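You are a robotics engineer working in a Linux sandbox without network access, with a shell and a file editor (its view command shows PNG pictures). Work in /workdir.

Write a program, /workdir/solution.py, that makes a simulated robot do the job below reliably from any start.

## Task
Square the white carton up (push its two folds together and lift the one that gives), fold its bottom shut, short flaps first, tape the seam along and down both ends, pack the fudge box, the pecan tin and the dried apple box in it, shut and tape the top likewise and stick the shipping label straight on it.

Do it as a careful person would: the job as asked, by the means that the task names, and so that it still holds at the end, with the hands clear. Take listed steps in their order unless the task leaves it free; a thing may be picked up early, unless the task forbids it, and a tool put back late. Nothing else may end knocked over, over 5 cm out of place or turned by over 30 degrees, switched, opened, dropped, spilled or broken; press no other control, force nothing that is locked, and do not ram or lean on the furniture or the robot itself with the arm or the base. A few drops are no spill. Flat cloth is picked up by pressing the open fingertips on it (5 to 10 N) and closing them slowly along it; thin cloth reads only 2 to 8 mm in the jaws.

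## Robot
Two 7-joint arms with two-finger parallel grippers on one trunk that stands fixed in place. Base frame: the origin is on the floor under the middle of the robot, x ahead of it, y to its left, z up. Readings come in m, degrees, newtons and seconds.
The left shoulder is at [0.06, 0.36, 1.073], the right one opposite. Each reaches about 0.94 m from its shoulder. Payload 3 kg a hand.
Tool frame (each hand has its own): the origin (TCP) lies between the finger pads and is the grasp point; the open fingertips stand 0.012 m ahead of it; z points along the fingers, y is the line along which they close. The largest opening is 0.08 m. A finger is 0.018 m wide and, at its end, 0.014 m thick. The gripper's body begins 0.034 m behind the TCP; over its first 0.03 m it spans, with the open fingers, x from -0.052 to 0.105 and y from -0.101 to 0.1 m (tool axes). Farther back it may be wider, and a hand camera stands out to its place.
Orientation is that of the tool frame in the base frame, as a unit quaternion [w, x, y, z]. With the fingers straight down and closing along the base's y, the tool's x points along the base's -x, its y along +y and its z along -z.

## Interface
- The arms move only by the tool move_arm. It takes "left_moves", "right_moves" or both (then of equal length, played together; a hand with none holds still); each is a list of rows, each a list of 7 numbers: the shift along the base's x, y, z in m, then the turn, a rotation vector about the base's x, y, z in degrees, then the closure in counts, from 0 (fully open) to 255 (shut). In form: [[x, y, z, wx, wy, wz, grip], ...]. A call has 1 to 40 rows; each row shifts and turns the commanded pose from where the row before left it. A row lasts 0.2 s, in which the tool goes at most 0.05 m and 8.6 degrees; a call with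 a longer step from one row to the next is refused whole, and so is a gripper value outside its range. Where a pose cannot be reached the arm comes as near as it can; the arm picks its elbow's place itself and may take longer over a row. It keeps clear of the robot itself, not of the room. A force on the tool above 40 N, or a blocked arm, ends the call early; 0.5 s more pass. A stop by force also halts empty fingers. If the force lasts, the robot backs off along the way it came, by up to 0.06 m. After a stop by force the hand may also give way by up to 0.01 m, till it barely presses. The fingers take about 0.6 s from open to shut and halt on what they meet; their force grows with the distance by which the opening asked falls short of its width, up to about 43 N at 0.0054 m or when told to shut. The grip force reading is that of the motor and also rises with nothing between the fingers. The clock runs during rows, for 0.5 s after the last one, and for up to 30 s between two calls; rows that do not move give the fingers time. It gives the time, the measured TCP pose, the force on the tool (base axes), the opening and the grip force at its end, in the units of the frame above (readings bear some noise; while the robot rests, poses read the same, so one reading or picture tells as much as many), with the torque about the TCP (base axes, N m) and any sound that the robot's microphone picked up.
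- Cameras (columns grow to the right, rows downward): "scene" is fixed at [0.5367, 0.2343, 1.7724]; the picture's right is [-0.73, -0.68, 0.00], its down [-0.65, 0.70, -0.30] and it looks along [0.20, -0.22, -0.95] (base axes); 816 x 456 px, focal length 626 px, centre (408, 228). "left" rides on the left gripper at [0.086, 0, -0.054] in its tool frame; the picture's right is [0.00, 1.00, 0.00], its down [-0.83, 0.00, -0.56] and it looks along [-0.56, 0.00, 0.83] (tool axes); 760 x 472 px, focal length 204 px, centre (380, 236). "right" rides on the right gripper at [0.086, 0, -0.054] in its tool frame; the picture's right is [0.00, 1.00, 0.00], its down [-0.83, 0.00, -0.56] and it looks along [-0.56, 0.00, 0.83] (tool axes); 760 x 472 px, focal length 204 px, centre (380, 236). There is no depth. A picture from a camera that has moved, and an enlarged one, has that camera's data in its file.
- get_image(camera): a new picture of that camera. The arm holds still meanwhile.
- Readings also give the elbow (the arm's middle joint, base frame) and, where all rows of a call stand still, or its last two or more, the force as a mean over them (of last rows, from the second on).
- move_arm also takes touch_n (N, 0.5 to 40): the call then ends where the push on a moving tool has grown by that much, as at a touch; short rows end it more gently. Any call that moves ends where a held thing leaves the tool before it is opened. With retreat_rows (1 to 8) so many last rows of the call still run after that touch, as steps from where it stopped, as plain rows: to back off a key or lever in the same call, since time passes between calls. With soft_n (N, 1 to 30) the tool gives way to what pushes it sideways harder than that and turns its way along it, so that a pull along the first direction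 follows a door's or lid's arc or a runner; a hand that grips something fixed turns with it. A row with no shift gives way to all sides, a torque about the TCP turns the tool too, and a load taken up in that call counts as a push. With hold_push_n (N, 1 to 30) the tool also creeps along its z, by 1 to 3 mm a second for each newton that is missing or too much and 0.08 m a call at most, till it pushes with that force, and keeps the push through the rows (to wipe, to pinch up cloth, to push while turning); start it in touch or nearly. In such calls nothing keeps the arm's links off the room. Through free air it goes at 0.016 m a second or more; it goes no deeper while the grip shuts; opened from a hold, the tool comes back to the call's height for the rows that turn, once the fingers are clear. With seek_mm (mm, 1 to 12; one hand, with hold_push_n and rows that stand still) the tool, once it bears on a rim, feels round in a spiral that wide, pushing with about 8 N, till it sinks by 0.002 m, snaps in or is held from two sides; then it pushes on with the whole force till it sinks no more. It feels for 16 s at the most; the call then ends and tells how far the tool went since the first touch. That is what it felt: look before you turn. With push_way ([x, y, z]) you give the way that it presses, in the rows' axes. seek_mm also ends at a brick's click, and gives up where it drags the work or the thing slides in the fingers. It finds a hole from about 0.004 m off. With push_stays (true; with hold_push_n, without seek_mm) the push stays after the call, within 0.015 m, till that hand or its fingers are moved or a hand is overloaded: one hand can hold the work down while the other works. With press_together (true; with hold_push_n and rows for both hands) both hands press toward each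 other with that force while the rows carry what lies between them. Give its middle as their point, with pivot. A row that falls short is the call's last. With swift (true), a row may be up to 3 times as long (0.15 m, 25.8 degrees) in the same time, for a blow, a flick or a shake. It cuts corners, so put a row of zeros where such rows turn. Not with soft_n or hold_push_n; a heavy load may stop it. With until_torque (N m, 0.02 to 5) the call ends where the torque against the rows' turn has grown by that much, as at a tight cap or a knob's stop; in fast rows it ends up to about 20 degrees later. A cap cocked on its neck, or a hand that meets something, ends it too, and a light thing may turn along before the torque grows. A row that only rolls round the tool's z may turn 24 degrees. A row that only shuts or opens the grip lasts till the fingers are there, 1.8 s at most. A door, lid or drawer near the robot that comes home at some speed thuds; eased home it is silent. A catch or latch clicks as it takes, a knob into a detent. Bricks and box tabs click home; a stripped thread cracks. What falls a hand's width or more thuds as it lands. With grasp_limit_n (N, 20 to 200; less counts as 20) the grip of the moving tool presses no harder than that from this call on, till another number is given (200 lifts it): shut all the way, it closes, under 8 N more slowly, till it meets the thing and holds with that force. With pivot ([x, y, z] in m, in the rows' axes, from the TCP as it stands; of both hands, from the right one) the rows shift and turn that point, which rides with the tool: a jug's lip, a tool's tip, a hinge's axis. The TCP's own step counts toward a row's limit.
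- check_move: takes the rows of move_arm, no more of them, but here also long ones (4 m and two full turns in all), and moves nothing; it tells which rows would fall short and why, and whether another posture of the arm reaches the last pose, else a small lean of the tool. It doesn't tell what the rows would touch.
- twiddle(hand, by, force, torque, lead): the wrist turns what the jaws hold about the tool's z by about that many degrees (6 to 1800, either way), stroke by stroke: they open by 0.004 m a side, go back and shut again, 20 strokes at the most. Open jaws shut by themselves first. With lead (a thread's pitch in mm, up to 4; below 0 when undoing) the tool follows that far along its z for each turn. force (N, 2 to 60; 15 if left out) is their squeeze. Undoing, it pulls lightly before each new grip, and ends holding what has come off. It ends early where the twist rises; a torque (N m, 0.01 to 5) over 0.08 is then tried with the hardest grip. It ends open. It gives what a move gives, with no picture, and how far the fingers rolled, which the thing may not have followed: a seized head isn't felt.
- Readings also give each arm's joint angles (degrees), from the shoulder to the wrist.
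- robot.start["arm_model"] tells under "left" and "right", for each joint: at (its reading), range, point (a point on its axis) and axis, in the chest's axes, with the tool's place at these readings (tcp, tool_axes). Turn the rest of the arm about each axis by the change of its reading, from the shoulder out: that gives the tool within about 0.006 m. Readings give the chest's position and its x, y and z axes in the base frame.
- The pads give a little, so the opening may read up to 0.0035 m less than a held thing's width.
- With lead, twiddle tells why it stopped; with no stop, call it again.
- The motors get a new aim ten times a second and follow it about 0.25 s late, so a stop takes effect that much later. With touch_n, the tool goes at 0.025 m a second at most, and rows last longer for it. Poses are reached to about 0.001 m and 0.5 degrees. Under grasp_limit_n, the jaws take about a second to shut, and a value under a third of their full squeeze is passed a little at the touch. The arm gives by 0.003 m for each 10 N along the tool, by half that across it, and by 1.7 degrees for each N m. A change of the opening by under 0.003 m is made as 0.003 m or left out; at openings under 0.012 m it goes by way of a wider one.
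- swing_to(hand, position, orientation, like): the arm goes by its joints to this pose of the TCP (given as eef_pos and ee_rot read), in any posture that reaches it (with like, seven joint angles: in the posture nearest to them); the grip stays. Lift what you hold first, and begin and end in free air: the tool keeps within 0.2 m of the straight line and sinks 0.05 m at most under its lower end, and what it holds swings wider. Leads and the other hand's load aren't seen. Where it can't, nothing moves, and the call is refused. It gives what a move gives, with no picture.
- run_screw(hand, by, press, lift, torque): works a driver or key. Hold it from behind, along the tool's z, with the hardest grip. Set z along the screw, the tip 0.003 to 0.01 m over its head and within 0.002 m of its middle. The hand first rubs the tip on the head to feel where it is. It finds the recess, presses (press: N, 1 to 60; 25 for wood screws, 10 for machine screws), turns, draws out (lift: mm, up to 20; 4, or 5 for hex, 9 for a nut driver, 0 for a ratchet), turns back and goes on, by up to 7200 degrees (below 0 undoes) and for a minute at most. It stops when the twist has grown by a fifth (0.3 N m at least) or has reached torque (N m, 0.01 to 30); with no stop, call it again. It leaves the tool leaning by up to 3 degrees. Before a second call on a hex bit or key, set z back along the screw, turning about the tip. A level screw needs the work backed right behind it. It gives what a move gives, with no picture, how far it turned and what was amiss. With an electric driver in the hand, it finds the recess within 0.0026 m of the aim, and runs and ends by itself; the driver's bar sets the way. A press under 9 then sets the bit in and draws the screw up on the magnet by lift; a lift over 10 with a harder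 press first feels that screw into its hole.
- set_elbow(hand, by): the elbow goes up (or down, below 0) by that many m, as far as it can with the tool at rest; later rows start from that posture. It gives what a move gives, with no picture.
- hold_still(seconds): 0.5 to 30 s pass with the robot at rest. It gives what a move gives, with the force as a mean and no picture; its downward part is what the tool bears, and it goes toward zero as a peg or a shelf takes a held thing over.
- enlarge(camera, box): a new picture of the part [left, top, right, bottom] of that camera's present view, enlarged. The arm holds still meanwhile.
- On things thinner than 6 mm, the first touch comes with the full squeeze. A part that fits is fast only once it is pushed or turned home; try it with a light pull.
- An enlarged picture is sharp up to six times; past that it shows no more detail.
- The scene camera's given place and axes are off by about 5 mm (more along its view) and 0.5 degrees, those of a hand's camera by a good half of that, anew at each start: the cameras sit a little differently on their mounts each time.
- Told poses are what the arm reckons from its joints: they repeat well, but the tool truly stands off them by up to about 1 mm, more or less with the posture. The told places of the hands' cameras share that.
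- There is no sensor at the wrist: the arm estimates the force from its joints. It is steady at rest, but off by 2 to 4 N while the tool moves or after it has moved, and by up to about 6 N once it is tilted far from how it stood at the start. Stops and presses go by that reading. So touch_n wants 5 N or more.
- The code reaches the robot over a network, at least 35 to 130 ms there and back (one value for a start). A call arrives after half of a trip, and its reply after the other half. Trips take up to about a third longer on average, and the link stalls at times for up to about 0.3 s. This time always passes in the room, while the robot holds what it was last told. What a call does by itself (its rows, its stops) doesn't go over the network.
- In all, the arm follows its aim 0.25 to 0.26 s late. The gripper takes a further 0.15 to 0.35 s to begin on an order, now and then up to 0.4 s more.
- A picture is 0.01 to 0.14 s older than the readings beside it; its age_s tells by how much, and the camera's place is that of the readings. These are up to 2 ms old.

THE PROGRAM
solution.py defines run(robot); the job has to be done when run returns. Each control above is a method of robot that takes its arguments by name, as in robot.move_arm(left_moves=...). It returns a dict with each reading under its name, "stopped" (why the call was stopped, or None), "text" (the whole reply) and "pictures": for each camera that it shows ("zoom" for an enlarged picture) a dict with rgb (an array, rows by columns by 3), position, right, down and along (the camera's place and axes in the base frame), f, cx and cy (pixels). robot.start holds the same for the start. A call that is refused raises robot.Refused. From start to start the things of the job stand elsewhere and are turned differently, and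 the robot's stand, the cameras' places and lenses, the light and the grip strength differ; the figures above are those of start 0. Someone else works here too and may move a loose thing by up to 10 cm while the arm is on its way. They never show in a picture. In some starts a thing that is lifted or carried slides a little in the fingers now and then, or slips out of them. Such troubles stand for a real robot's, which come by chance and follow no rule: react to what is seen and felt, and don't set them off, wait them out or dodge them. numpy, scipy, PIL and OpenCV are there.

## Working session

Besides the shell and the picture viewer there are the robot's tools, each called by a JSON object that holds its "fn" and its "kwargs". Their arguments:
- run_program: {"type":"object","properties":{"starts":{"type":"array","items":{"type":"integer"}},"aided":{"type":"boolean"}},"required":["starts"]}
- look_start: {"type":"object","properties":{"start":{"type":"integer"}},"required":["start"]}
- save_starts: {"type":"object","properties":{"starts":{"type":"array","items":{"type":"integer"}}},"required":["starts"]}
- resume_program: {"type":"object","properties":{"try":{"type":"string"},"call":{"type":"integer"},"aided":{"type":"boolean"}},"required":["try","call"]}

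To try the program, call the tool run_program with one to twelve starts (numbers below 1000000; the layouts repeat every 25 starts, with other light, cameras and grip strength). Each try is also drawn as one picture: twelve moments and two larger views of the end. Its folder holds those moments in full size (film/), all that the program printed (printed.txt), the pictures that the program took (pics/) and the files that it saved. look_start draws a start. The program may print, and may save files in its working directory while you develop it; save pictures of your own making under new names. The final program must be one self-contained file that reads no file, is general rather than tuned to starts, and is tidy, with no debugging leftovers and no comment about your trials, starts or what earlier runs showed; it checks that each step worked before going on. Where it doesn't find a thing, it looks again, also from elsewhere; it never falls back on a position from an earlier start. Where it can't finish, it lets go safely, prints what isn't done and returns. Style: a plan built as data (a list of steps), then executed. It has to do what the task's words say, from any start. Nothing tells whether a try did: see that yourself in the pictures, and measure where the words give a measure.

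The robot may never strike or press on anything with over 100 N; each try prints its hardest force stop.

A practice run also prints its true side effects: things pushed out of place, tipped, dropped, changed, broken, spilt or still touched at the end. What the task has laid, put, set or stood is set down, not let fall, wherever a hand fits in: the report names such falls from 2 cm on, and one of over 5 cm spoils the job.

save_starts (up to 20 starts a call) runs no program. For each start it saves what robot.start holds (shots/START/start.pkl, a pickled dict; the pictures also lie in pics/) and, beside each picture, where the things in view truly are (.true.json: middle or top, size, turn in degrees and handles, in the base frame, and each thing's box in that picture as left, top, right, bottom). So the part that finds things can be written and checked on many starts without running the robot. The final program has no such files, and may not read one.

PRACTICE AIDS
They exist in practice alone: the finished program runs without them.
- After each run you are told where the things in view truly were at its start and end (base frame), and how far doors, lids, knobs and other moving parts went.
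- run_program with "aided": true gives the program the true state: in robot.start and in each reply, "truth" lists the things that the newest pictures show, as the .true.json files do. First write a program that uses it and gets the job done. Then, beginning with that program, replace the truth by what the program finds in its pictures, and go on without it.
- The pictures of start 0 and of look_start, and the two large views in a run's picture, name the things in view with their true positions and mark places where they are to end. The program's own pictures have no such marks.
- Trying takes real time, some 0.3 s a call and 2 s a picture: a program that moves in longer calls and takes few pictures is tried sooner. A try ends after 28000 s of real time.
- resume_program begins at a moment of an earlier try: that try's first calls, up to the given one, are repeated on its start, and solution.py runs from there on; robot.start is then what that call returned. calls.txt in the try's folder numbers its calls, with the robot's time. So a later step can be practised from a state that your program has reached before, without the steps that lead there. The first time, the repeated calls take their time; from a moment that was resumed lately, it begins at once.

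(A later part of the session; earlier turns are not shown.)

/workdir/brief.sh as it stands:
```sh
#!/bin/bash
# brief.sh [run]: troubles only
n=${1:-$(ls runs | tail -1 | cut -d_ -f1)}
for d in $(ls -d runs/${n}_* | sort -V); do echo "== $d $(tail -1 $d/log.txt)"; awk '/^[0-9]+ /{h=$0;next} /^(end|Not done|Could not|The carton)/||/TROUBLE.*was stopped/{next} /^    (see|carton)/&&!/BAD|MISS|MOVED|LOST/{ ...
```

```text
truly, at the start (base frame, m): fudge box middle [0.624, -0.191, 0.758], turned -142.0 degrees; white carton inside top [0.709, 0.248, 0.818], turned -92.0 degrees; pecan tin middle [0.819, -0.344, 0.771], turned 78.0 degrees; dried apple box middle [0.624, -0.34, 0.76], turned -170.0 degrees; shipping label middle [0.768, -0.2, 0.815], turned -109.0 degrees; label feeder middle [0.792, -0.208, 0.777], turned -109.0 degrees; white carton left bottom flap middle [0.67, 0.285, 0.748], turned to 0.0 degrees (shut 90.0, open 0.0); white carton front bottom flap middle [0.665, 0.25, 0.742], turned to 0.0 degrees (shut 90.0, open 0.0); white carton back bottom flap middle [0.66, 0.1, 0.751], turned to 0.0 degrees (shut 90.0, open 0.0); white carton left wall middle [0.755, 0.282, 0.748], turned to 2.0 degrees (shut 90.0, open 0.0); white carton right bottom flap middle [0.663, 0.065, 0.744], turned to -0.0 degrees (shut 90.0, open 0.0); white carton back wall middle [0.749, 0.097, 0.751], turned to 178.0 degrees (shut 90.0, open 0.0); white carton right wall middle [0.748, 0.062, 0.744], turned to 2.0 degrees (shut 90.0, open 0.0); white carton left top flap middle [0.84, 0.279, 0.748], turned to 0.0 degrees (shut 90.0, open 0.0); white carton front top flap middle [0.842, 0.244, 0.742], turned to 0.0 degrees (shut 90.0, open 0.0)
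truly, at the end (base frame, m): white carton middle [0.73, 0.128, 0.792], turned -98.0 degrees; shipping label middle [0.626, 0.123, 0.845], turned -8.0 degrees; white carton right top flap middle [0.642, 0.063, 0.839], turned to 89.9 degrees (shut 90.0, open 0.0); white carton left top flap middle [0.666, 0.208, 0.839], turned to 89.9 degrees (shut 90.0, open 0.0); white carton right wall middle [0.639, 0.025, 0.792], turned to 87.4 degrees (shut 90.0, open 0.0); white carton left wall middle [0.669, 0.246, 0.792], turned to 87.4 degrees (shut 90.0, open 0.0); white carton back top flap middle [0.615, 0.138, 0.843], turned to 90.2 degrees (shut 90.0, open 0.0); white carton front top flap middle [0.693, 0.133, 0.843], turned to 90.2 degrees (shut 90.0, open 0.0); blue tape gun middle [0.871, 0.471, 0.769], turned -33.0 degrees; white carton back wall middle [0.577, 0.143, 0.792], turned to 92.6 degrees (shut 90.0, open 0.0); label feeder middle [0.792, -0.208, 0.777], turned -109.0 degrees
truly, parts that move: white carton left bottom flap turns from 90 (shut) to 0 (open) degrees: 0 at the start, 0 to 106.5 on the way, 89.7 at the end; white carton front bottom flap turns from 90 (shut) to 0 (open) degrees: 0 at the start, -3.4 to 90.3 on the way, 90 at the end; white carton back bottom flap turns from 90 (shut) to 0 (open) degrees: 0 at the start, -4.6 to 90.3 on the way, 90 at the end; white carton left wall turns from 90 (shut) to 0 (open) degrees: 2 at the start, 2 to 93.7 on the way, 87.4 at the end; white carton right bottom flap turns from 90 (shut) to 0 (open) degrees: -0 at the start, -0 to 105.9 on the way, 89.7 at the end; white carton back wall turns from 90 (shut) to 0 (open) degrees: 178 at the start, 86.3 to 178 on the way, 92.6 at the end; white carton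 right wall turns from 90 (shut) to 0 (open) degrees: 2 at the start, 2 to 87.8 on the way, 87.4 at the end; white carton left top flap turns from 90 (shut) to 0 (open) degrees: 0 at the start, -126 to 101 on the way, 89.9 at the end

start 212: the program ran to its end; ended at 923 s after 483 calls; force stops 0; side effects: none; picture: runs/082_start212/film.png
truly, at the start (base frame, m): fudge box middle [0.677, -0.238, 0.758], turned 3.0 degrees; white carton inside top [0.643, 0.178, 0.818], turned -89.0 degrees; pecan tin middle [0.507, -0.434, 0.771], turned -43.0 degrees; dried apple box middle [0.642, -0.367, 0.76], turned -29.0 degrees; shipping label middle [0.803, -0.216, 0.815], turned -115.0 degrees; white carton left bottom flap middle [0.602, 0.212, 0.748], turned to 0.0 degrees (shut 90.0, open 0.0); white carton left wall middle [0.687, 0.214, 0.748], turned to 2.0 degrees (shut 90.0, open 0.0); white carton front bottom flap middle [0.599, 0.177, 0.742], turned to 0.0 degrees (shut 90.0, open 0.0); white carton left top flap middle [0.772, 0.215, 0.748], turned to 0.0 degrees (shut 90.0, open 0.0); white carton front top flap middle [0.776, 0.18, 0.742], turned to 0.0 degrees (shut 90.0, open 0.0); white carton back bottom flap middle [0.601, 0.027, 0.751], turned to 0.0 degrees (shut 90.0, open 0.0); white carton right bottom flap middle [0.606, -0.008, 0.744], turned to -0.0 degrees (shut 90.0, open 0.0); white carton back wall middle [0.69, 0.029, 0.751], turned to 178.0 degrees (shut 90.0, open 0.0); label feeder middle [0.826, -0.227, 0.777], turned -115.0 degrees; white carton right wall middle [0.691, -0.007, 0.744], turned to 2.0 degrees (shut 90.0, open 0.0); white carton back top flap middle [0.779, 0.03, 0.751], turned to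 0.0 degrees (shut 90.0, open 0.0)
truly, at the end (base frame, m): white carton middle [0.737, 0.067, 0.792], turned -98.0 degrees; shipping label middle [0.631, 0.066, 0.845], turned -7.0 degrees; white carton left top flap middle [0.672, 0.147, 0.839], turned to 89.9 degrees (shut 90.0, open 0.0); white carton right top flap middle [0.649, 0.001, 0.839], turned to 89.9 degrees (shut 90.0, open 0.0); white carton left wall middle [0.675, 0.185, 0.792], turned to 87.4 degrees (shut 90.0, open 0.0); white carton right wall middle [0.645, -0.037, 0.792], turned to 87.4 degrees (shut 90.0, open 0.0); white carton back top flap middle [0.621, 0.076, 0.843], turned to 90.2 degrees (shut 90.0, open 0.0); white carton front top flap middle [0.699, 0.072, 0.843], turned to 90.2 degrees (shut 90.0, open 0.0); blue tape gun middle [0.923, 0.408, 0.769], turned -45.0 degrees; white carton back wall middle [0.584, 0.081, 0.792], turned to 92.6 degrees (shut 90.0, open 0.0); label feeder middle [0.826, -0.227, 0.777], turned -115.0 degrees
truly, parts that move: white carton left bottom flap turns from 90 (shut) to 0 (open) degrees: 0 at the start, 0 to 108.1 on the way, 89.7 at the end; white carton left wall turns from 90 (shut) to 0 (open) degrees: 2 at the start, 2 to 94.5 on the way, 87.4 at the end; white carton front bottom flap turns from 90 (shut) to 0 (open) degrees: 0 at the start, -3.2 to 90.3 on the way, 90 at the end; white carton left top flap turns from 90 (shut) to 0 (open) degrees: 0 at the start, -126.2 to 101.2 on the way, 89.9 at the end; white carton front top flap turns from 90 (shut) to 0 (open) degrees: 0 at the start, -36.2 to 90.3 on the way, 90.2 at the end; white carton back bottom flap turns from 90 (shut) to 0 (open) degrees: 0 at the start, -0.8 to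 90.3 on the way, 90 at the end; white carton right bottom flap turns from 90 (shut) to 0 (open) degrees: -0 at the start, -0 to 106.5 on the way, 89.7 at the end; white carton back wall turns from 90 (shut) to 0 (open) degrees: 178 at the start, 85.5 to 178 on the way, 92.6 at the end

start 216: the program ran to its end; ended at 1184 s after 606 calls; force stops 1, the hardest at 57 N; side effects: none; picture: runs/082_start216/film.png
truly, at the start (base frame, m): fudge box middle [0.646, -0.033, 0.758], turned 176.0 degrees; white carton inside top [0.654, 0.344, 0.818], turned -75.0 degrees; pecan tin middle [0.815, 0.08, 0.771], turned -21.0 degrees; dried apple box middle [0.734, -0.157, 0.76], turned 37.0 degrees; shipping label middle [0.867, -0.046, 0.815], turned -106.0 degrees; white carton left bottom flap middle [0.606, 0.367, 0.748], turned to 0.0 degrees (shut 90.0, open 0.0); white carton front bottom flap middle [0.611, 0.332, 0.742], turned to 0.0 degrees (shut 90.0, open 0.0); white carton left wall middle [0.688, 0.389, 0.748], turned to 2.0 degrees (shut 90.0, open 0.0); white carton left top flap middle [0.77, 0.412, 0.748], turned to 0.0 degrees (shut 90.0, open 0.0); white carton front top flap middle [0.783, 0.379, 0.742], turned to 0.0 degrees (shut 90.0, open 0.0); white carton back bottom flap middle [0.651, 0.187, 0.751], turned to 0.0 degrees (shut 90.0, open 0.0)
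truly, at the end (base frame, m): white carton middle [0.728, 0.151, 0.792], turned -97.0 degrees; shipping label middle [0.625, 0.141, 0.845], turned -7.0 degrees; white carton right top flap middle [0.642, 0.083, 0.839], turned to 89.9 degrees (shut 90.0, open 0.0); white carton left top flap middle [0.662, 0.23, 0.839], turned to 89.9 degrees (shut 90.0, open 0.0); white carton right wall middle [0.639, 0.045, 0.792], turned to 87.4 degrees (shut 90.0, open 0.0); white carton left wall middle [0.665, 0.268, 0.792], turned to 87.4 degrees (shut 90.0, open 0.0); white carton back top flap middle [0.613, 0.158, 0.843], turned to 90.2 degrees (shut 90.0, open 0.0); white carton front top flap middle [0.691, 0.155, 0.843], turned to 90.2 degrees (shut 90.0, open 0.0); white carton back wall middle [0.575, 0.162, 0.792], turned to 92.6 degrees (shut 90.0, open 0.0); blue tape gun middle [0.829, 0.585, 0.769], turned 5.0 degrees; white carton back bottom flap middle [0.613, 0.158, 0.742], turned to 90.0 degrees (shut 90.0, open 0.0); white carton front bottom flap middle [0.691, 0.155, 0.742], turned to 90.0 degrees (shut 90.0, open 0.0); leaflet middle [1.053, 0.29, 0.873], turned -71.0 degrees; label feeder middle [0.892, -0.053, 0.777], turned -106.0 degrees
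truly, parts that move: white carton left bottom flap turns from 90 (shut) to 0 (open) degrees: 0 at the start, 0 to 108 on the way, 89.7 at the end; white carton front bottom flap turns from 90 (shut) to 0 (open) degrees: 0 at the start, -4 to 90.3 on the way, 90 at the end; white carton left wall turns from 90 (shut) to 0 (open) degrees: 2 at the start, 2 to 93.6 on the way, 87.4 at the end; white carton left top flap turns from 90 (shut) to 0 (open) degrees: 0 at the start, -126.6 to 101 on the way, 89.9 at the end; white carton front top flap turns from 90 (shut) to 0 (open) degrees: 0 at the start, -36.1 to 90.3 on the way, 90.2 at the end; white carton back bottom flap turns from 90 (shut) to 0 (open) degrees: 0 at the start, -1.1 to 90.3 on the way, 90 at the end; white carton back wall turns from 90 (shut) to 0 (open) degrees: 178 at the start, 86.4 to 178 on the way, 92.6 at the end; white carton back top flap turns from 90 (shut) to 0 (open) degrees: 0 at the start, -17.5 to 90.3 on the way, 90.2 at the end

start 224: the program ran to its end; ended at 989 s after 516 calls; force stops 0; side effects: none; picture: runs/082_start224/film.png
truly, at the start (base frame, m): fudge box middle [0.66, -0.112, 0.758], turned -179.0 degrees; white carton inside top [0.668, 0.238, 0.818], turned -105.0 degrees; pecan tin middle [0.642, -0.258, 0.771], turned -105.0 degrees; dried apple box middle [0.762, -0.257, 0.76], turned -178.0 degrees; shipping label middle [0.868, -0.126, 0.815], turned -83.0 degrees; white carton left bottom flap middle [0.638, 0.282, 0.748], turned to 0.0 degrees (shut 90.0, open 0.0); white carton front bottom flap middle [0.625, 0.249, 0.742], turned to 0.0 degrees (shut 90.0, open 0.0); white carton back bottom flap middle [0.588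, 0.104, 0.751], turned to 0.0 degrees (shut 90.0, open 0.0); white carton right bottom flap middle [0.583, 0.069, 0.744], turned to -0.0 degrees (shut 90.0, open 0.0); white carton right wall middle [0.665, 0.047, 0.744], turned to 2.0 degrees (shut 90.0, open 0.0); white carton left wall middle [0.72, 0.26, 0.748], turned to 2.0 degrees (shut 90.0, open 0.0); white carton back wall middle [0.674, 0.081, 0.751], turned to 178.0 degrees (shut 90.0, open 0.0)
truly, at the end (base frame, m): white carton middle [0.749, 0.133, 0.792], turned -93.0 degrees; shipping label middle [0.64, 0.12, 0.845], turned -3.0 degrees; white carton right top flap middle [0.667, 0.06, 0.839], turned to 89.9 degrees (shut 90.0, open 0.0); white carton left top flap middle [0.677, 0.207, 0.839], turned to 89.9 degrees (shut 90.0, open 0.0); white carton right wall middle [0.667, 0.021, 0.792], turned to 87.4 degrees (shut 90.0, open 0.0); white carton left wall middle [0.677, 0.245, 0.792], turned to 87.4 degrees (shut 90.0, open 0.0); white carton back top flap middle [0.633, 0.132, 0.843], turned to 90.2 degrees (shut 90.0, open 0.0); white carton front top flap middle [0.711, 0.135, 0.843], turned to 90.2 degrees (shut 90.0, open 0.0); blue tape gun middle [0.784, 0.572, 0.769], turned 7.0 degrees; white carton back wall middle [0.595, 0.134, 0.792], turned to 92.6 degrees (shut 90.0, open 0.0); white carton back bottom flap middle [0.633, 0.132, 0.742], turned to 90.0 degrees (shut 90.0, open 0.0); white carton front bottom flap middle [0.711, 0.135, 0.742], turned to 90.0 degrees (shut 90.0, open 0.0); label feeder middle [0.894, -0.123, 0.777], turned -83.0 degrees; leaflet middle [1.026, 0.226, 0.873], turned -74.0 degrees
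truly, parts that move: white carton left bottom flap turns from 90 (shut) to 0 (open) degrees: 0 at the start, 0 to 108.4 on the way, 89.7 at the end; white carton front bottom flap turns from 90 (shut) to 0 (open) degrees: 0 at the start, -3.1 to 90.3 on the way, 90 at the end; white carton back bottom flap turns from 90 (shut) to 0 (open) degrees: 0 at the start, -4.2 to 90.3 on the way, 90 at the end; white carton right bottom flap turns from 90 (shut) to 0 (open) degrees: -0 at the start, -0 to 106.7 on the way, 89.7 at the end; white carton right wall turns from 90 (shut) to 0 (open) degrees: 2 at the start, 2 to 94.9 on the way, 87.4 at the end; white carton left wall turns from 90 (shut) to 0 (open) degrees: 2 at the start, 2 to 94.9 on the way, 87.4 at the end; white carton back wall turns from 90 (shut) to 0 (open) degrees: 178 at the start, 85.1 to 178 on the way, 92.6 at the end; white carton left top flap turns from 90 (shut) to 0 (open) degrees: 0 at the start, -127.5 to 101.2 on the way, 89.9 at the end

start 213: the program ran to its end; ended at 1079 s after 540 calls; force stops 0; side effects: none; picture: runs/082_start213/film.png
truly, at the start (base frame, m): fudge box middle [0.65, -0.035, 0.758], turned -164.0 degrees; white carton inside top [0.701, 0.348, 0.818], turned -80.0 degrees; pecan tin middle [0.764, -0.037, 0.771], turned -52.0 degrees; dried apple box middle [0.653, -0.144, 0.76], turned -82.0 degrees; shipping label middle [0.873, -0.027, 0.815], turned -100.0 degrees; white carton left bottom flap middle [0.655, 0.376, 0.748], turned to 0.0 degrees (shut 90.0, open 0.0); white carton front bottom flap middle [0.657, 0.341, 0.742], turned to 0.0 degrees (shut 90.0, open 0.0); white carton left wall middle [0.738, 0.391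, 0.748], turned to 2.0 degrees (shut 90.0, open 0.0); white carton back bottom flap middle [0.684, 0.193, 0.751], turned to 0.0 degrees (shut 90.0, open 0.0); white carton right bottom flap middle [0.694, 0.159, 0.744], turned to -0.0 degrees (shut 90.0, open 0.0); white carton back wall middle [0.771, 0.209, 0.751], turned to 178.0 degrees (shut 90.0, open 0.0); white carton left top flap middle [0.822, 0.406, 0.748], turned to 0.0 degrees (shut 90.0, open 0.0); white carton front top flap middle [0.832, 0.372, 0.742], turned to 0.0 degrees (shut 90.0, open 0.0); white carton right wall middle [0.778, 0.174, 0.744], turned to 2.0 degrees (shut 90.0, open 0.0)
truly, at the end (base frame, m): white carton middle [0.769, 0.16, 0.792], turned -93.0 degrees; shipping label middle [0.664, 0.146, 0.845], turned -2.0 degrees; white carton right top flap middle [0.687, 0.086, 0.839], turned to 89.9 degrees (shut 90.0, open 0.0); white carton left top flap middle [0.697, 0.234, 0.839], turned to 89.9 degrees (shut 90.0, open 0.0); white carton left wall middle [0.697, 0.272, 0.792], turned to 87.4 degrees (shut 90.0, open 0.0); white carton right wall middle [0.687, 0.048, 0.792], turned to 87.4 degrees (shut 90.0, open 0.0); white carton back top flap middle [0.653, 0.158, 0.843], turned to 90.2 degrees (shut 90.0, open 0.0); white carton front top flap middle [0.731, 0.162, 0.843], turned to 90.2 degrees (shut 90.0, open 0.0); white carton back wall middle [0.615, 0.16, 0.792], turned to 92.6 degrees (shut 90.0, open 0.0); blue tape gun middle [0.83, 0.616, 0.769], turned -23.0 degrees; label feeder middle [0.899, -0.031, 0.777], turned -100.0 degrees
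truly, parts that move: white carton left bottom flap turns from 90 (shut) to 0 (open) degrees: 0 at the start, 0 to 109 on the way, 89.7 at the end; white carton front bottom flap turns from 90 (shut) to 0 (open) degrees: 0 at the start, -3.1 to 90.3 on the way, 90 at the end; white carton left wall turns from 90 (shut) to 0 (open) degrees: 2 at the start, 2 to 94.4 on the way, 87.4 at the end; white carton back bottom flap turns from 90 (shut) to 0 (open) degrees: 0 at the start, -2.8 to 90.3 on the way, 90 at the end; white carton right bottom flap turns from 90 (shut) to 0 (open) degrees: -0 at the start, -0 to 106.7 on the way, 89.7 at the end; white carton back wall turns from 90 (shut) to 0 (open) degrees: 178 at the start, 85.6 to 178 on the way, 92.6 at the end; white carton left top flap turns from 90 (shut) to 0 (open) degrees: 0 at the start, -128 to 101.2 on the way, 89.9 at the end; white carton front top flap turns from 90 (shut) to 0 (open) degrees: 0 at the start, -36 to 90.3 on the way, 90.2 at the end

start 205: the program ran to its end; ended at 1030 s after 552 calls; force stops 0; side effects: none; picture: runs/082_start205/film.png
truly, at the start (base frame, m): fudge box middle [0.596, -0.203, 0.758], turned 36.0 degrees; white carton inside top [0.717, 0.199, 0.818], turned -96.0 degrees; pecan tin middle [0.799, -0.164, 0.771], turned -176.0 degrees; dried apple box middle [0.595, -0.376, 0.76], turned -44.0 degrees; shipping label middle [0.806, -0.283, 0.815], turned -96.0 degrees; white carton left bottom flap middle [0.68, 0.238, 0.748], turned to 0.0 degrees (shut 90.0, open 0.0); white carton front bottom flap middle [0.673, 0.204, 0.742], turned to 0.0 degrees (shut 90.0, open 0.0); white carton back bottom flap middle [0.657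, 0.055, 0.751], turned to 0.0 degrees (shut 90.0, open 0.0); white carton left wall middle [0.765, 0.229, 0.748], turned to 2.0 degrees (shut 90.0, open 0.0); white carton right bottom flap middle [0.658, 0.019, 0.744], turned to -0.0 degrees (shut 90.0, open 0.0); white carton back wall middle [0.746, 0.045, 0.751], turned to 178.0 degrees (shut 90.0, open 0.0); white carton right wall middle [0.742, 0.01, 0.744], turned to 2.0 degrees (shut 90.0, open 0.0); white carton left top flap middle [0.849, 0.22, 0.748], turned to 0.0 degrees (shut 90.0, open 0.0); blue tape gun middle [0.805, 0.41, 0.769], turned -11.0 degrees; white carton front top flap middle [0.85, 0.185, 0.742], turned to 0.0 degrees (shut 90.0, open 0.0)
truly, at the end (base frame, m): white carton middle [0.749, 0.122, 0.792], turned -91.0 degrees; shipping label middle [0.648, 0.11, 0.845], turned -1.0 degrees; white carton right top flap middle [0.67, 0.046, 0.839], turned to 89.9 degrees (shut 90.0, open 0.0); white carton left top flap middle [0.675, 0.193, 0.839], turned to 89.9 degrees (shut 90.0, open 0.0); white carton right wall middle [0.671, 0.008, 0.792], turned to 87.4 degrees (shut 90.0, open 0.0); white carton left wall middle [0.674, 0.232, 0.792], turned to 87.4 degrees (shut 90.0, open 0.0); blue tape gun middle [0.804, 0.411, 0.769], turned -11.0 degrees; white carton back top flap middle [0.634, 0.117, 0.843], turned to 90.2 degrees (shut 90.0, open 0.0); white carton front top flap middle [0.711, 0.122, 0.843], turned to 90.2 degrees (shut 90.0, open 0.0); white carton back wall middle [0.596, 0.118, 0.792], turned to 92.6 degrees (shut 90.0, open 0.0); label feeder middle [0.832, -0.285, 0.777], turned -96.0 degrees; white carton front bottom flap middle [0.711, 0.122, 0.742],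 turned to 90.0 degrees (shut 90.0, open 0.0)
truly, parts that move: white carton left bottom flap turns from 90 (shut) to 0 (open) degrees: 0 at the start, 0 to 107.8 on the way, 89.7 at the end; white carton front bottom flap turns from 90 (shut) to 0 (open) degrees: 0 at the start, -3 to 90.3 on the way, 90 at the end; white carton back bottom flap turns from 90 (shut) to 0 (open) degrees: 0 at the start, -1.1 to 90.3 on the way, 90 at the end; white carton left wall turns from 90 (shut) to 0 (open) degrees: 2 at the start, 2 to 94.5 on the way, 87.4 at the end; white carton right bottom flap turns from 90 (shut) to 0 (open) degrees: -0 at the start, -0 to 105.8 on the way, 89.7 at the end; white carton back wall turns from 90 (shut) to 0 (open) degrees: 178 at the start, 85.5 to 178 on the way, 92.6 at the end; white carton right wall turns from 90 (shut) to 0 (open) degrees: 2 at the start, 2 to 94.5 on the way, 87.4 at the end; white carton left top flap turns from 90 (shut) to 0 (open) degrees: 0 at the start, -127.6 to 101.2 on the way, 89.9 at the end

start 218: the program ran to its end; ended at 1115 s after 569 calls; force stops 0; side effects: none; picture: runs/082_start218/film.png
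truly, at the start (base frame, m): fudge box middle [0.859, -0.114, 0.758], turned -53.0 degrees; white carton inside top [0.604, 0.412, 0.818], turned -82.0 degrees; pecan tin middle [0.763, 0.104, 0.771], turned -73.0 degrees; dried apple box middle [0.74, -0.175, 0.76], turned 114.0 degrees; shipping label middle [0.896, 0.067, 0.815], turned -78.0 degrees; white carton left bottom flap middle [0.559, 0.441, 0.748], turned to 0.0 degrees (shut 90.0, open 0.0); white carton front bottom flap middle [0.56, 0.406, 0.742], turned to 0.0 degrees (shut 90.0, open 0.0); white carton left wall middle [0.644, 0.452, 0.748], turned to 2.0 degrees (shut 90.0, open 0.0); white carton back bottom flap middle [0.58, 0.257, 0.751], turned to 0.0 degrees (shut 90.0, open 0.0); white carton left top flap middle [0.728, 0.464, 0.748], turned to 0.0 degrees (shut 90.0, open 0.0); white carton front top flap middle [0.736, 0.429, 0.742], turned to 0.0 degrees (shut 90.0, open 0.0); white carton back wall middle [0.668, 0.269, 0.751], turned to 178.0 degrees (shut 90.0, open 0.0); blue tape gun middle [0.657, 0.67, 0.769], turned 12.0 degrees; white carton right bottom flap middle [0.589, 0.223, 0.744], turned to -0.0 degrees (shut 90.0, open 0.0); white carton right wall middle [0.673, 0.234, 0.744], turned to 2.0 degrees (shut 90.0, open 0.0); white carton back top flap middle [0.756, 0.281, 0.751], turned to 0.0 degrees (shut 90.0, open 0.0)
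truly, at the end (base frame, m): white carton middle [0.756, 0.213, 0.792], turned -87.0 degrees; shipping label middle [0.656, 0.19, 0.845], turned 3.0 degrees; white carton right top flap middle [0.682, 0.133, 0.839], turned to 89.9 degrees (shut 90.0, open 0.0); white carton left top flap middle [0.678, 0.28, 0.839], turned to 89.9 degrees (shut 90.0, open 0.0); white carton right wall middle [0.685, 0.095, 0.792], turned to 87.4 degrees (shut 90.0, open 0.0); white carton left wall middle [0.674, 0.318, 0.792], turned to 87.4 degrees (shut 90.0, open 0.0); white carton back top flap middle [0.641, 0.201, 0.843], turned to 90.2 degrees (shut 90.0, open 0.0); white carton front top flap middle [0.718, 0.212, 0.843], turned to 90.2 degrees (shut 90.0, open 0.0); blue tape gun middle [0.66, 0.671, 0.769], turned 11.0 degrees; white carton back wall middle [0.603, 0.2, 0.792], turned to 92.6 degrees (shut 90.0, open 0.0); white carton back bottom flap middle [0.641, 0.201, 0.742], turned to 90.0 degrees (shut 90.0, open 0.0); white carton front bottom flap middle [0.718, 0.212, 0.742], turned to 90.0 degrees (shut 90.0, open 0.0); leaflet middle [1.049, 0.484, 0.873], turned -83.0 degrees; label feeder middle [0.921, 0.072, 0.777], turned -78.0 degrees
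truly, parts that move: white carton left bottom flap turns from 90 (shut) to 0 (open) degrees: 0 at the start, 0 to 107.3 on the way, 89.7 at the end; white carton front bottom flap turns from 90 (shut) to 0 (open) degrees: 0 at the start, -3.8 to 90.3 on the way, 90 at the end; white carton left wall turns from 90 (shut) to 0 (open) degrees: 2 at the start, 2 to 93.8 on the way, 87.4 at the end; white carton back bottom flap turns from 90 (shut) to 0 (open) degrees: 0 at the start, -1.3 to 90.3 on the way, 90 at the end; white carton left top flap turns from 90 (shut) to 0 (open) degrees: 0 at the start, -124.2 to 106.6 on the way, 89.9 at the end; white carton front top flap turns from 90 (shut) to 0 (open) degrees: 0 at the start, -38.7 to 90.3 on the way, 90.2 at the end; white carton back wall turns from 90 (shut) to 0 (open) degrees: 178 at the start, 86.2 to 178 on the way, 92.6 at the end; white carton right bottom flap turns from 90 (shut) to 0 (open) degrees: -0 at the start, -0 to 107.2 on the way, 89.7 at the end

start 203: the program ran to its end; ended at 1052 s after 528 calls; force stops 0; side effects: none; picture: runs/082_start203/film.png
truly, at the start (base frame, m): fudge box middle [0.703, -0.184, 0.758], turned -90.0 degrees; white carton inside top [0.608, 0.314, 0.818], turned -81.0 degrees; pecan tin middle [0.62, -0.035, 0.771], turned -77.0 degrees; dried apple box middle [0.596, -0.154, 0.76], turned 66.0 degrees; shipping label middle [0.79, -0.132, 0.815], turned -90.0 degrees; white carton left bottom flap middle [0.563, 0.342, 0.748], turned to 0.0 degrees (shut 90.0, open 0.0); white carton front bottom flap middle [0.565, 0.307, 0.742], turned to 0.0 degrees (shut 90.0, open 0.0); label feeder middle [0.816, -0.132, 0.777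], turned -90.0 degrees; white carton left wall middle [0.647, 0.355, 0.748], turned to 2.0 degrees (shut 90.0, open 0.0); white carton left top flap middle [0.731, 0.368, 0.748], turned to 0.0 degrees (shut 90.0, open 0.0); white carton back bottom flap middle [0.587, 0.159, 0.751], turned to 0.0 degrees (shut 90.0, open 0.0); white carton front top flap middle [0.74, 0.334, 0.742], turned to 0.0 degrees (shut 90.0, open 0.0); white carton back wall middle [0.675, 0.172, 0.751], turned to 178.0 degrees (shut 90.0, open 0.0); white carton right bottom flap middle [0.596, 0.125, 0.744], turned to -0.0 degrees (shut 90.0, open 0.0); white carton right wall middle [0.68, 0.137, 0.744], turned to 2.0 degrees (shut 90.0, open 0.0); white carton right top flap middle [0.764, 0.15, 0.744], turned to -0.0 degrees (shut 90.0, open 0.0)
truly, at the end (base frame, m): white carton middle [0.724, 0.101, 0.792], turned -98.0 degrees; shipping label middle [0.619, 0.093, 0.845], turned -8.0 degrees; white carton right top flap middle [0.636, 0.035, 0.839], turned to 89.9 degrees (shut 90.0, open 0.0); white carton left top flap middle [0.659, 0.181, 0.839], turned to 89.9 degrees (shut 90.0, open 0.0); white carton right wall middle [0.633, -0.003, 0.792], turned to 87.4 degrees (shut 90.0, open 0.0); white carton left wall middle [0.663, 0.219, 0.792], turned to 87.4 degrees (shut 90.0, open 0.0); white carton back top flap middle [0.609, 0.11, 0.843], turned to 90.2 degrees (shut 90.0, open 0.0); white carton front top flap middle [0.687, 0.106, 0.843], turned to 90.2 degrees (shut 90.0, open 0.0); white carton back wall middle [0.571, 0.115, 0.792], turned to 92.6 degrees (shut 90.0, open 0.0); leaflet middle [0.983, 0.249, 0.873], turned -78.0 degrees; label feeder middle [0.816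, -0.132, 0.777], turned -90.0 degrees; blue tape gun middle [0.762, 0.654, 0.769], turned -19.0 degrees
truly, parts that move: white carton left bottom flap turns from 90 (shut) to 0 (open) degrees: 0 at the start, 0 to 107.7 on the way, 89.7 at the end; white carton front bottom flap turns from 90 (shut) to 0 (open) degrees: 0 at the start, -4 to 90.3 on the way, 90 at the end; white carton left wall turns from 90 (shut) to 0 (open) degrees: 2 at the start, 2 to 93.4 on the way, 87.4 at the end; white carton left top flap turns from 90 (shut) to 0 (open) degrees: 0 at the start, -125.5 to 101 on the way, 89.9 at the end; white carton back bottom flap turns from 90 (shut) to 0 (open) degrees: 0 at the start, -4.4 to 90.3 on the way, 90 at the end; white carton front top flap turns from 90 (shut) to 0 (open) degrees: 0 at the start, -36.3 to 90.3 on the way, 90.2 at the end; white carton back wall turns from 90 (shut) to 0 (open) degrees: 178 at the start, 86.6 to 178 on the way, 92.6 at the end; white carton right bottom flap turns from 90 (shut) to 0 (open) degrees: -0 at the start, -0 to 107.2 on the way, 89.7 at the end

start 206: the program ran to its end; ended at 1157 s after 598 calls; force stops 0; side effects: none; picture: runs/082_start206/film.png
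truly, at the start (base frame, m): white carton middle [0.636, 0.349, 0.742], turned -61.0 degrees; fudge box middle [0.694, -0.095, 0.758], turned -122.0 degrees; white carton inside top [0.597, 0.328, 0.818], turned -61.0 degrees; pecan tin middle [0.701, 0.02, 0.771], turned -169.0 degrees; dried apple box middle [0.828, -0.119, 0.76], turned 141.0 degrees; shipping label middle [0.856, 0.036, 0.815], turned -61.0 degrees; white carton left bottom flap middle [0.545, 0.338, 0.748], turned to 0.0 degrees (shut 90.0, open 0.0); white carton front bottom flap middle [0.559, 0.306, 0.742], turned to 0.0 degrees (shut 90.0, open 0.0); white carton left wall middle [0.619, 0.38, 0.748], turned to 2.0 degrees (shut 90.0, open 0.0); white carton left top flap middle [0.693, 0.422, 0.748], turned to 0.0 degrees (shut 90.0, open 0.0); white carton front top flap middle [0.713, 0.393, 0.742], turned to 0.0 degrees (shut 90.0, open 0.0); white carton back bottom flap middle [0.632, 0.175, 0.751], turned to 0.0 degrees (shut 90.0, open 0.0); white carton back wall middle [0.71, 0.219, 0.751], turned to 178.0 degrees (shut 90.0, open 0.0); white carton right bottom flap middle [0.653, 0.147, 0.744], turned to -0.0 degrees (shut 90.0, open 0.0); blue tape gun middle [0.709, 0.618, 0.769], turned 8.0 degrees; white carton back top flap middle [0.787, 0.262, 0.751], turned to 0.0 degrees (shut 90.0, open 0.0)
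truly, at the end (base frame, m): white carton middle [0.734, 0.19, 0.792], turned -93.0 degrees; shipping label middle [0.627, 0.18, 0.845], turned -3.0 degrees; white carton right top flap middle [0.652, 0.117, 0.839], turned to 89.9 degrees (shut 90.0, open 0.0); white carton left top flap middle [0.662, 0.264, 0.839], turned to 89.9 degrees (shut 90.0, open 0.0); white carton right wall middle [0.651, 0.079, 0.792], turned to 87.4 degrees (shut 90.0, open 0.0); white carton left wall middle [0.663, 0.302, 0.792], turned to 87.4 degrees (shut 90.0, open 0.0); white carton back top flap middle [0.618, 0.189, 0.843], turned to 90.2 degrees (shut 90.0, open 0.0); white carton front top flap middle [0.696, 0.192, 0.843], turned to 90.2 degrees (shut 90.0, open 0.0); blue tape gun middle [0.709, 0.617, 0.769], turned 9.0 degrees; white carton back wall middle [0.58, 0.191, 0.792], turned to 92.6 degrees (shut 90.0, open 0.0); white carton left bottom flap middle [0.662, 0.264, 0.745], turned to 89.7 degrees (shut 90.0, open 0.0); white carton back bottom flap middle [0.618, 0.189, 0.742], turned to 90.0 degrees (shut 90.0, open 0.0); white carton front bottom flap middle [0.696, 0.192, 0.742], turned to 90.0 degrees (shut 90.0, open 0.0); leaflet middle [1.049, 0.373, 0.873], turned -79.0 degrees; label feeder middle [0.879, 0.049, 0.777], turned -61.0 degrees
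truly, parts that move: white carton left bottom flap turns from 90 (shut) to 0 (open) degrees: 0 at the start, 0 to 107.6 on the way, 89.7 at the end; white carton front bottom flap turns from 90 (shut) to 0 (open) degrees: 0 at the start, -3 to 90.3 on the way, 90 at the end; white carton left wall turns from 90 (shut) to 0 (open) degrees: 2 at the start, 2 to 94.6 on the way, 87.4 at the end; white carton left top flap turns from 90 (shut) to 0 (open) degrees: 0 at the start, -125.7 to 98.3 on the way, 89.9 at the end; white carton front top flap turns from 90 (shut) to 0 (open) degrees: 0 at the start, -36.6 to 90.3 on the way, 90.2 at the end; white carton back bottom flap turns from 90 (shut) to 0 (open) degrees: 0 at the start, -3.1 to 90.3 on the way, 90 at the end; white carton back wall turns from 90 (shut) to 0 (open) degrees: 178 at the start, 85.4 to 178 on the way, 92.6 at the end; white carton right bottom flap turns from 90 (shut) to 0 (open) degrees: -0 at the start, -0 to 104.1 on the way, 89.7 at the end
```

```bash
cd /workdir && W=160 ./brief.sh 082
```

```text
== runs/082_start201 end @538 1060s
6 tape one half of the bottom @68 140s
   ! 83 166s mo carry:1459<roll_tape:1950 |l p[833 494 105] w0.0 F[-2 0 1] q[-3 52 -14 81 75 41 46] |r p[674 52 195] w29.9 F[1 2 7] q[1 41 32 96 55 38 68] stopp
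== runs/082_start203 end @528 1052s
7 turn the carton round @175 361s
    carton 185 [ 0.633  0.116 84.875] [87 90 90 90 90]  err [-2 -0 0 1 -2 -1 0 -74] [0.75 0.   0.07] BAD
== runs/082_start205 end @551 1030s
8 tape the other half of the bottom @176 342s
   refused 226 swing_to left [-50 42 45 88 36 77 66] it found no way there; nothing moved
== runs/082_start206 end @598 1157s
== runs/082_start212 end @483 923s
== runs/082_start213 end @540 1078s
1 make room @3 3s
    see 13 pecan tin [0 1 0]   MOVED [44 42] 0
== runs/082_start215 end @617 1216s
1 make room @3 3s
   ! 43 99s mo carry:1459<set_down:1472 |l p[800 494 81] w0.0 F[1 -0 1] q[-36 58 35 78 -31 48 -31] stopped in row 5 (left hand): the held thing left the tool; t
    see 58 tape gun [2 2 0]  [0. 0. 0. 0.] MOVED [19 1] -18 LOST? c[0.831 0.476 0.769] size[0.307 0.125 0.058]
4 fold the bottom's short flaps @95 219s
    carton 107 [ 0.659  0.167 -0.256] [87 -1 -0 91 91]  err [2 4 2 -0 -3 -30 -1 -1] [0.39 0.01 0.09] BAD
20 tape the other half of the top @480 946s
   ! 532 1035s mo carry:1459<set_down:1472 |l p[743 508 128] w0.0 F[-1 -1 2] q[-0 36 -15 105 82 32 32] stopped in row 14 (left hand): the held thing left the to
    see 549 tape gun [1 -1 -1]  [0. 0. 0. 0.] MOVED [-29 -25] -55 LOST? c[0.816 0.467 0.769] size[0.307 0.125 0.058]
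== runs/082_start216 end @606 1184s
1 make room @5 6s
    see 17 pecan tin [-2 -1 0]   MOVED [-62 -66] 0
   TROUBLE 18 Trouble('the right hand fell short of its aim')
   ! 20 45s mo let_go:1297 |l p[808 92 193] w80.0 F[13 5 -29] q[-9 62 52 64 -54 66 -151] |r p[720 -35 315] w78.4 F[-13 -5 30] q[1 32 33 85 -23 56 -96] 
   ! 21 46s mo let_go:1299 |l p[808 98 199] w80.0 F[-2 -0 -0] q[-8 61 51 64 -54 67 -151] stopped in row 2 (left hand): the force on the tool passed its limit at
== runs/082_start218 end @569 1115s
== runs/082_start220 end @599 1223s
0 find the things @0 0s
    see 3 tape gun [12 6 -145] BAD  LOST? c[0.752 0.703 0.769] size[0.307 0.125 0.058]
1 make room @3 3s
    see 46 tape gun [1 2 -0]  [-0.002  0.     0.     0.   ] MOVED [-22 -109] 145 LOST? c[0.743 0.596 0.769] size[0.307 0.125 0.058]
== runs/082_start222 end @627 1257s
6 tape one half of the bottom @92 194s
   ! 138 277s mo carry:1459<set_down:1472 |l p[632 524 278] w0.0 F[2 -0 -1] q[-16 4 -4 131 99 34 -57] stopped in row 5 (left hand): the held thing left the tool
6 tape one half of the bottom @159 327s
   ! 167 346s mo carry:1459<set_down:1472 |l p[725 356 210] w0.0 F[0 0 2] q[-48 50 63 90 -39 72 -112] stopped in row 5 (left hand): the held thing left the tool
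    see 182 tape gun [2 2 0]  [0. 0. 0. 0.] MOVED [19 35] -4 LOST? c[0.724 0.341 0.769] size[0.307 0.125 0.058]
== runs/082_start224 end @516 989s
7 turn the carton round @152 295s
    carton 162 [ 0.666  0.139 90.   ] [87 90 90 90 90]  err [0 -0 0 0 -3 -0 0 -110] [0.76 0.03 0.07] BAD
21:14:49
```

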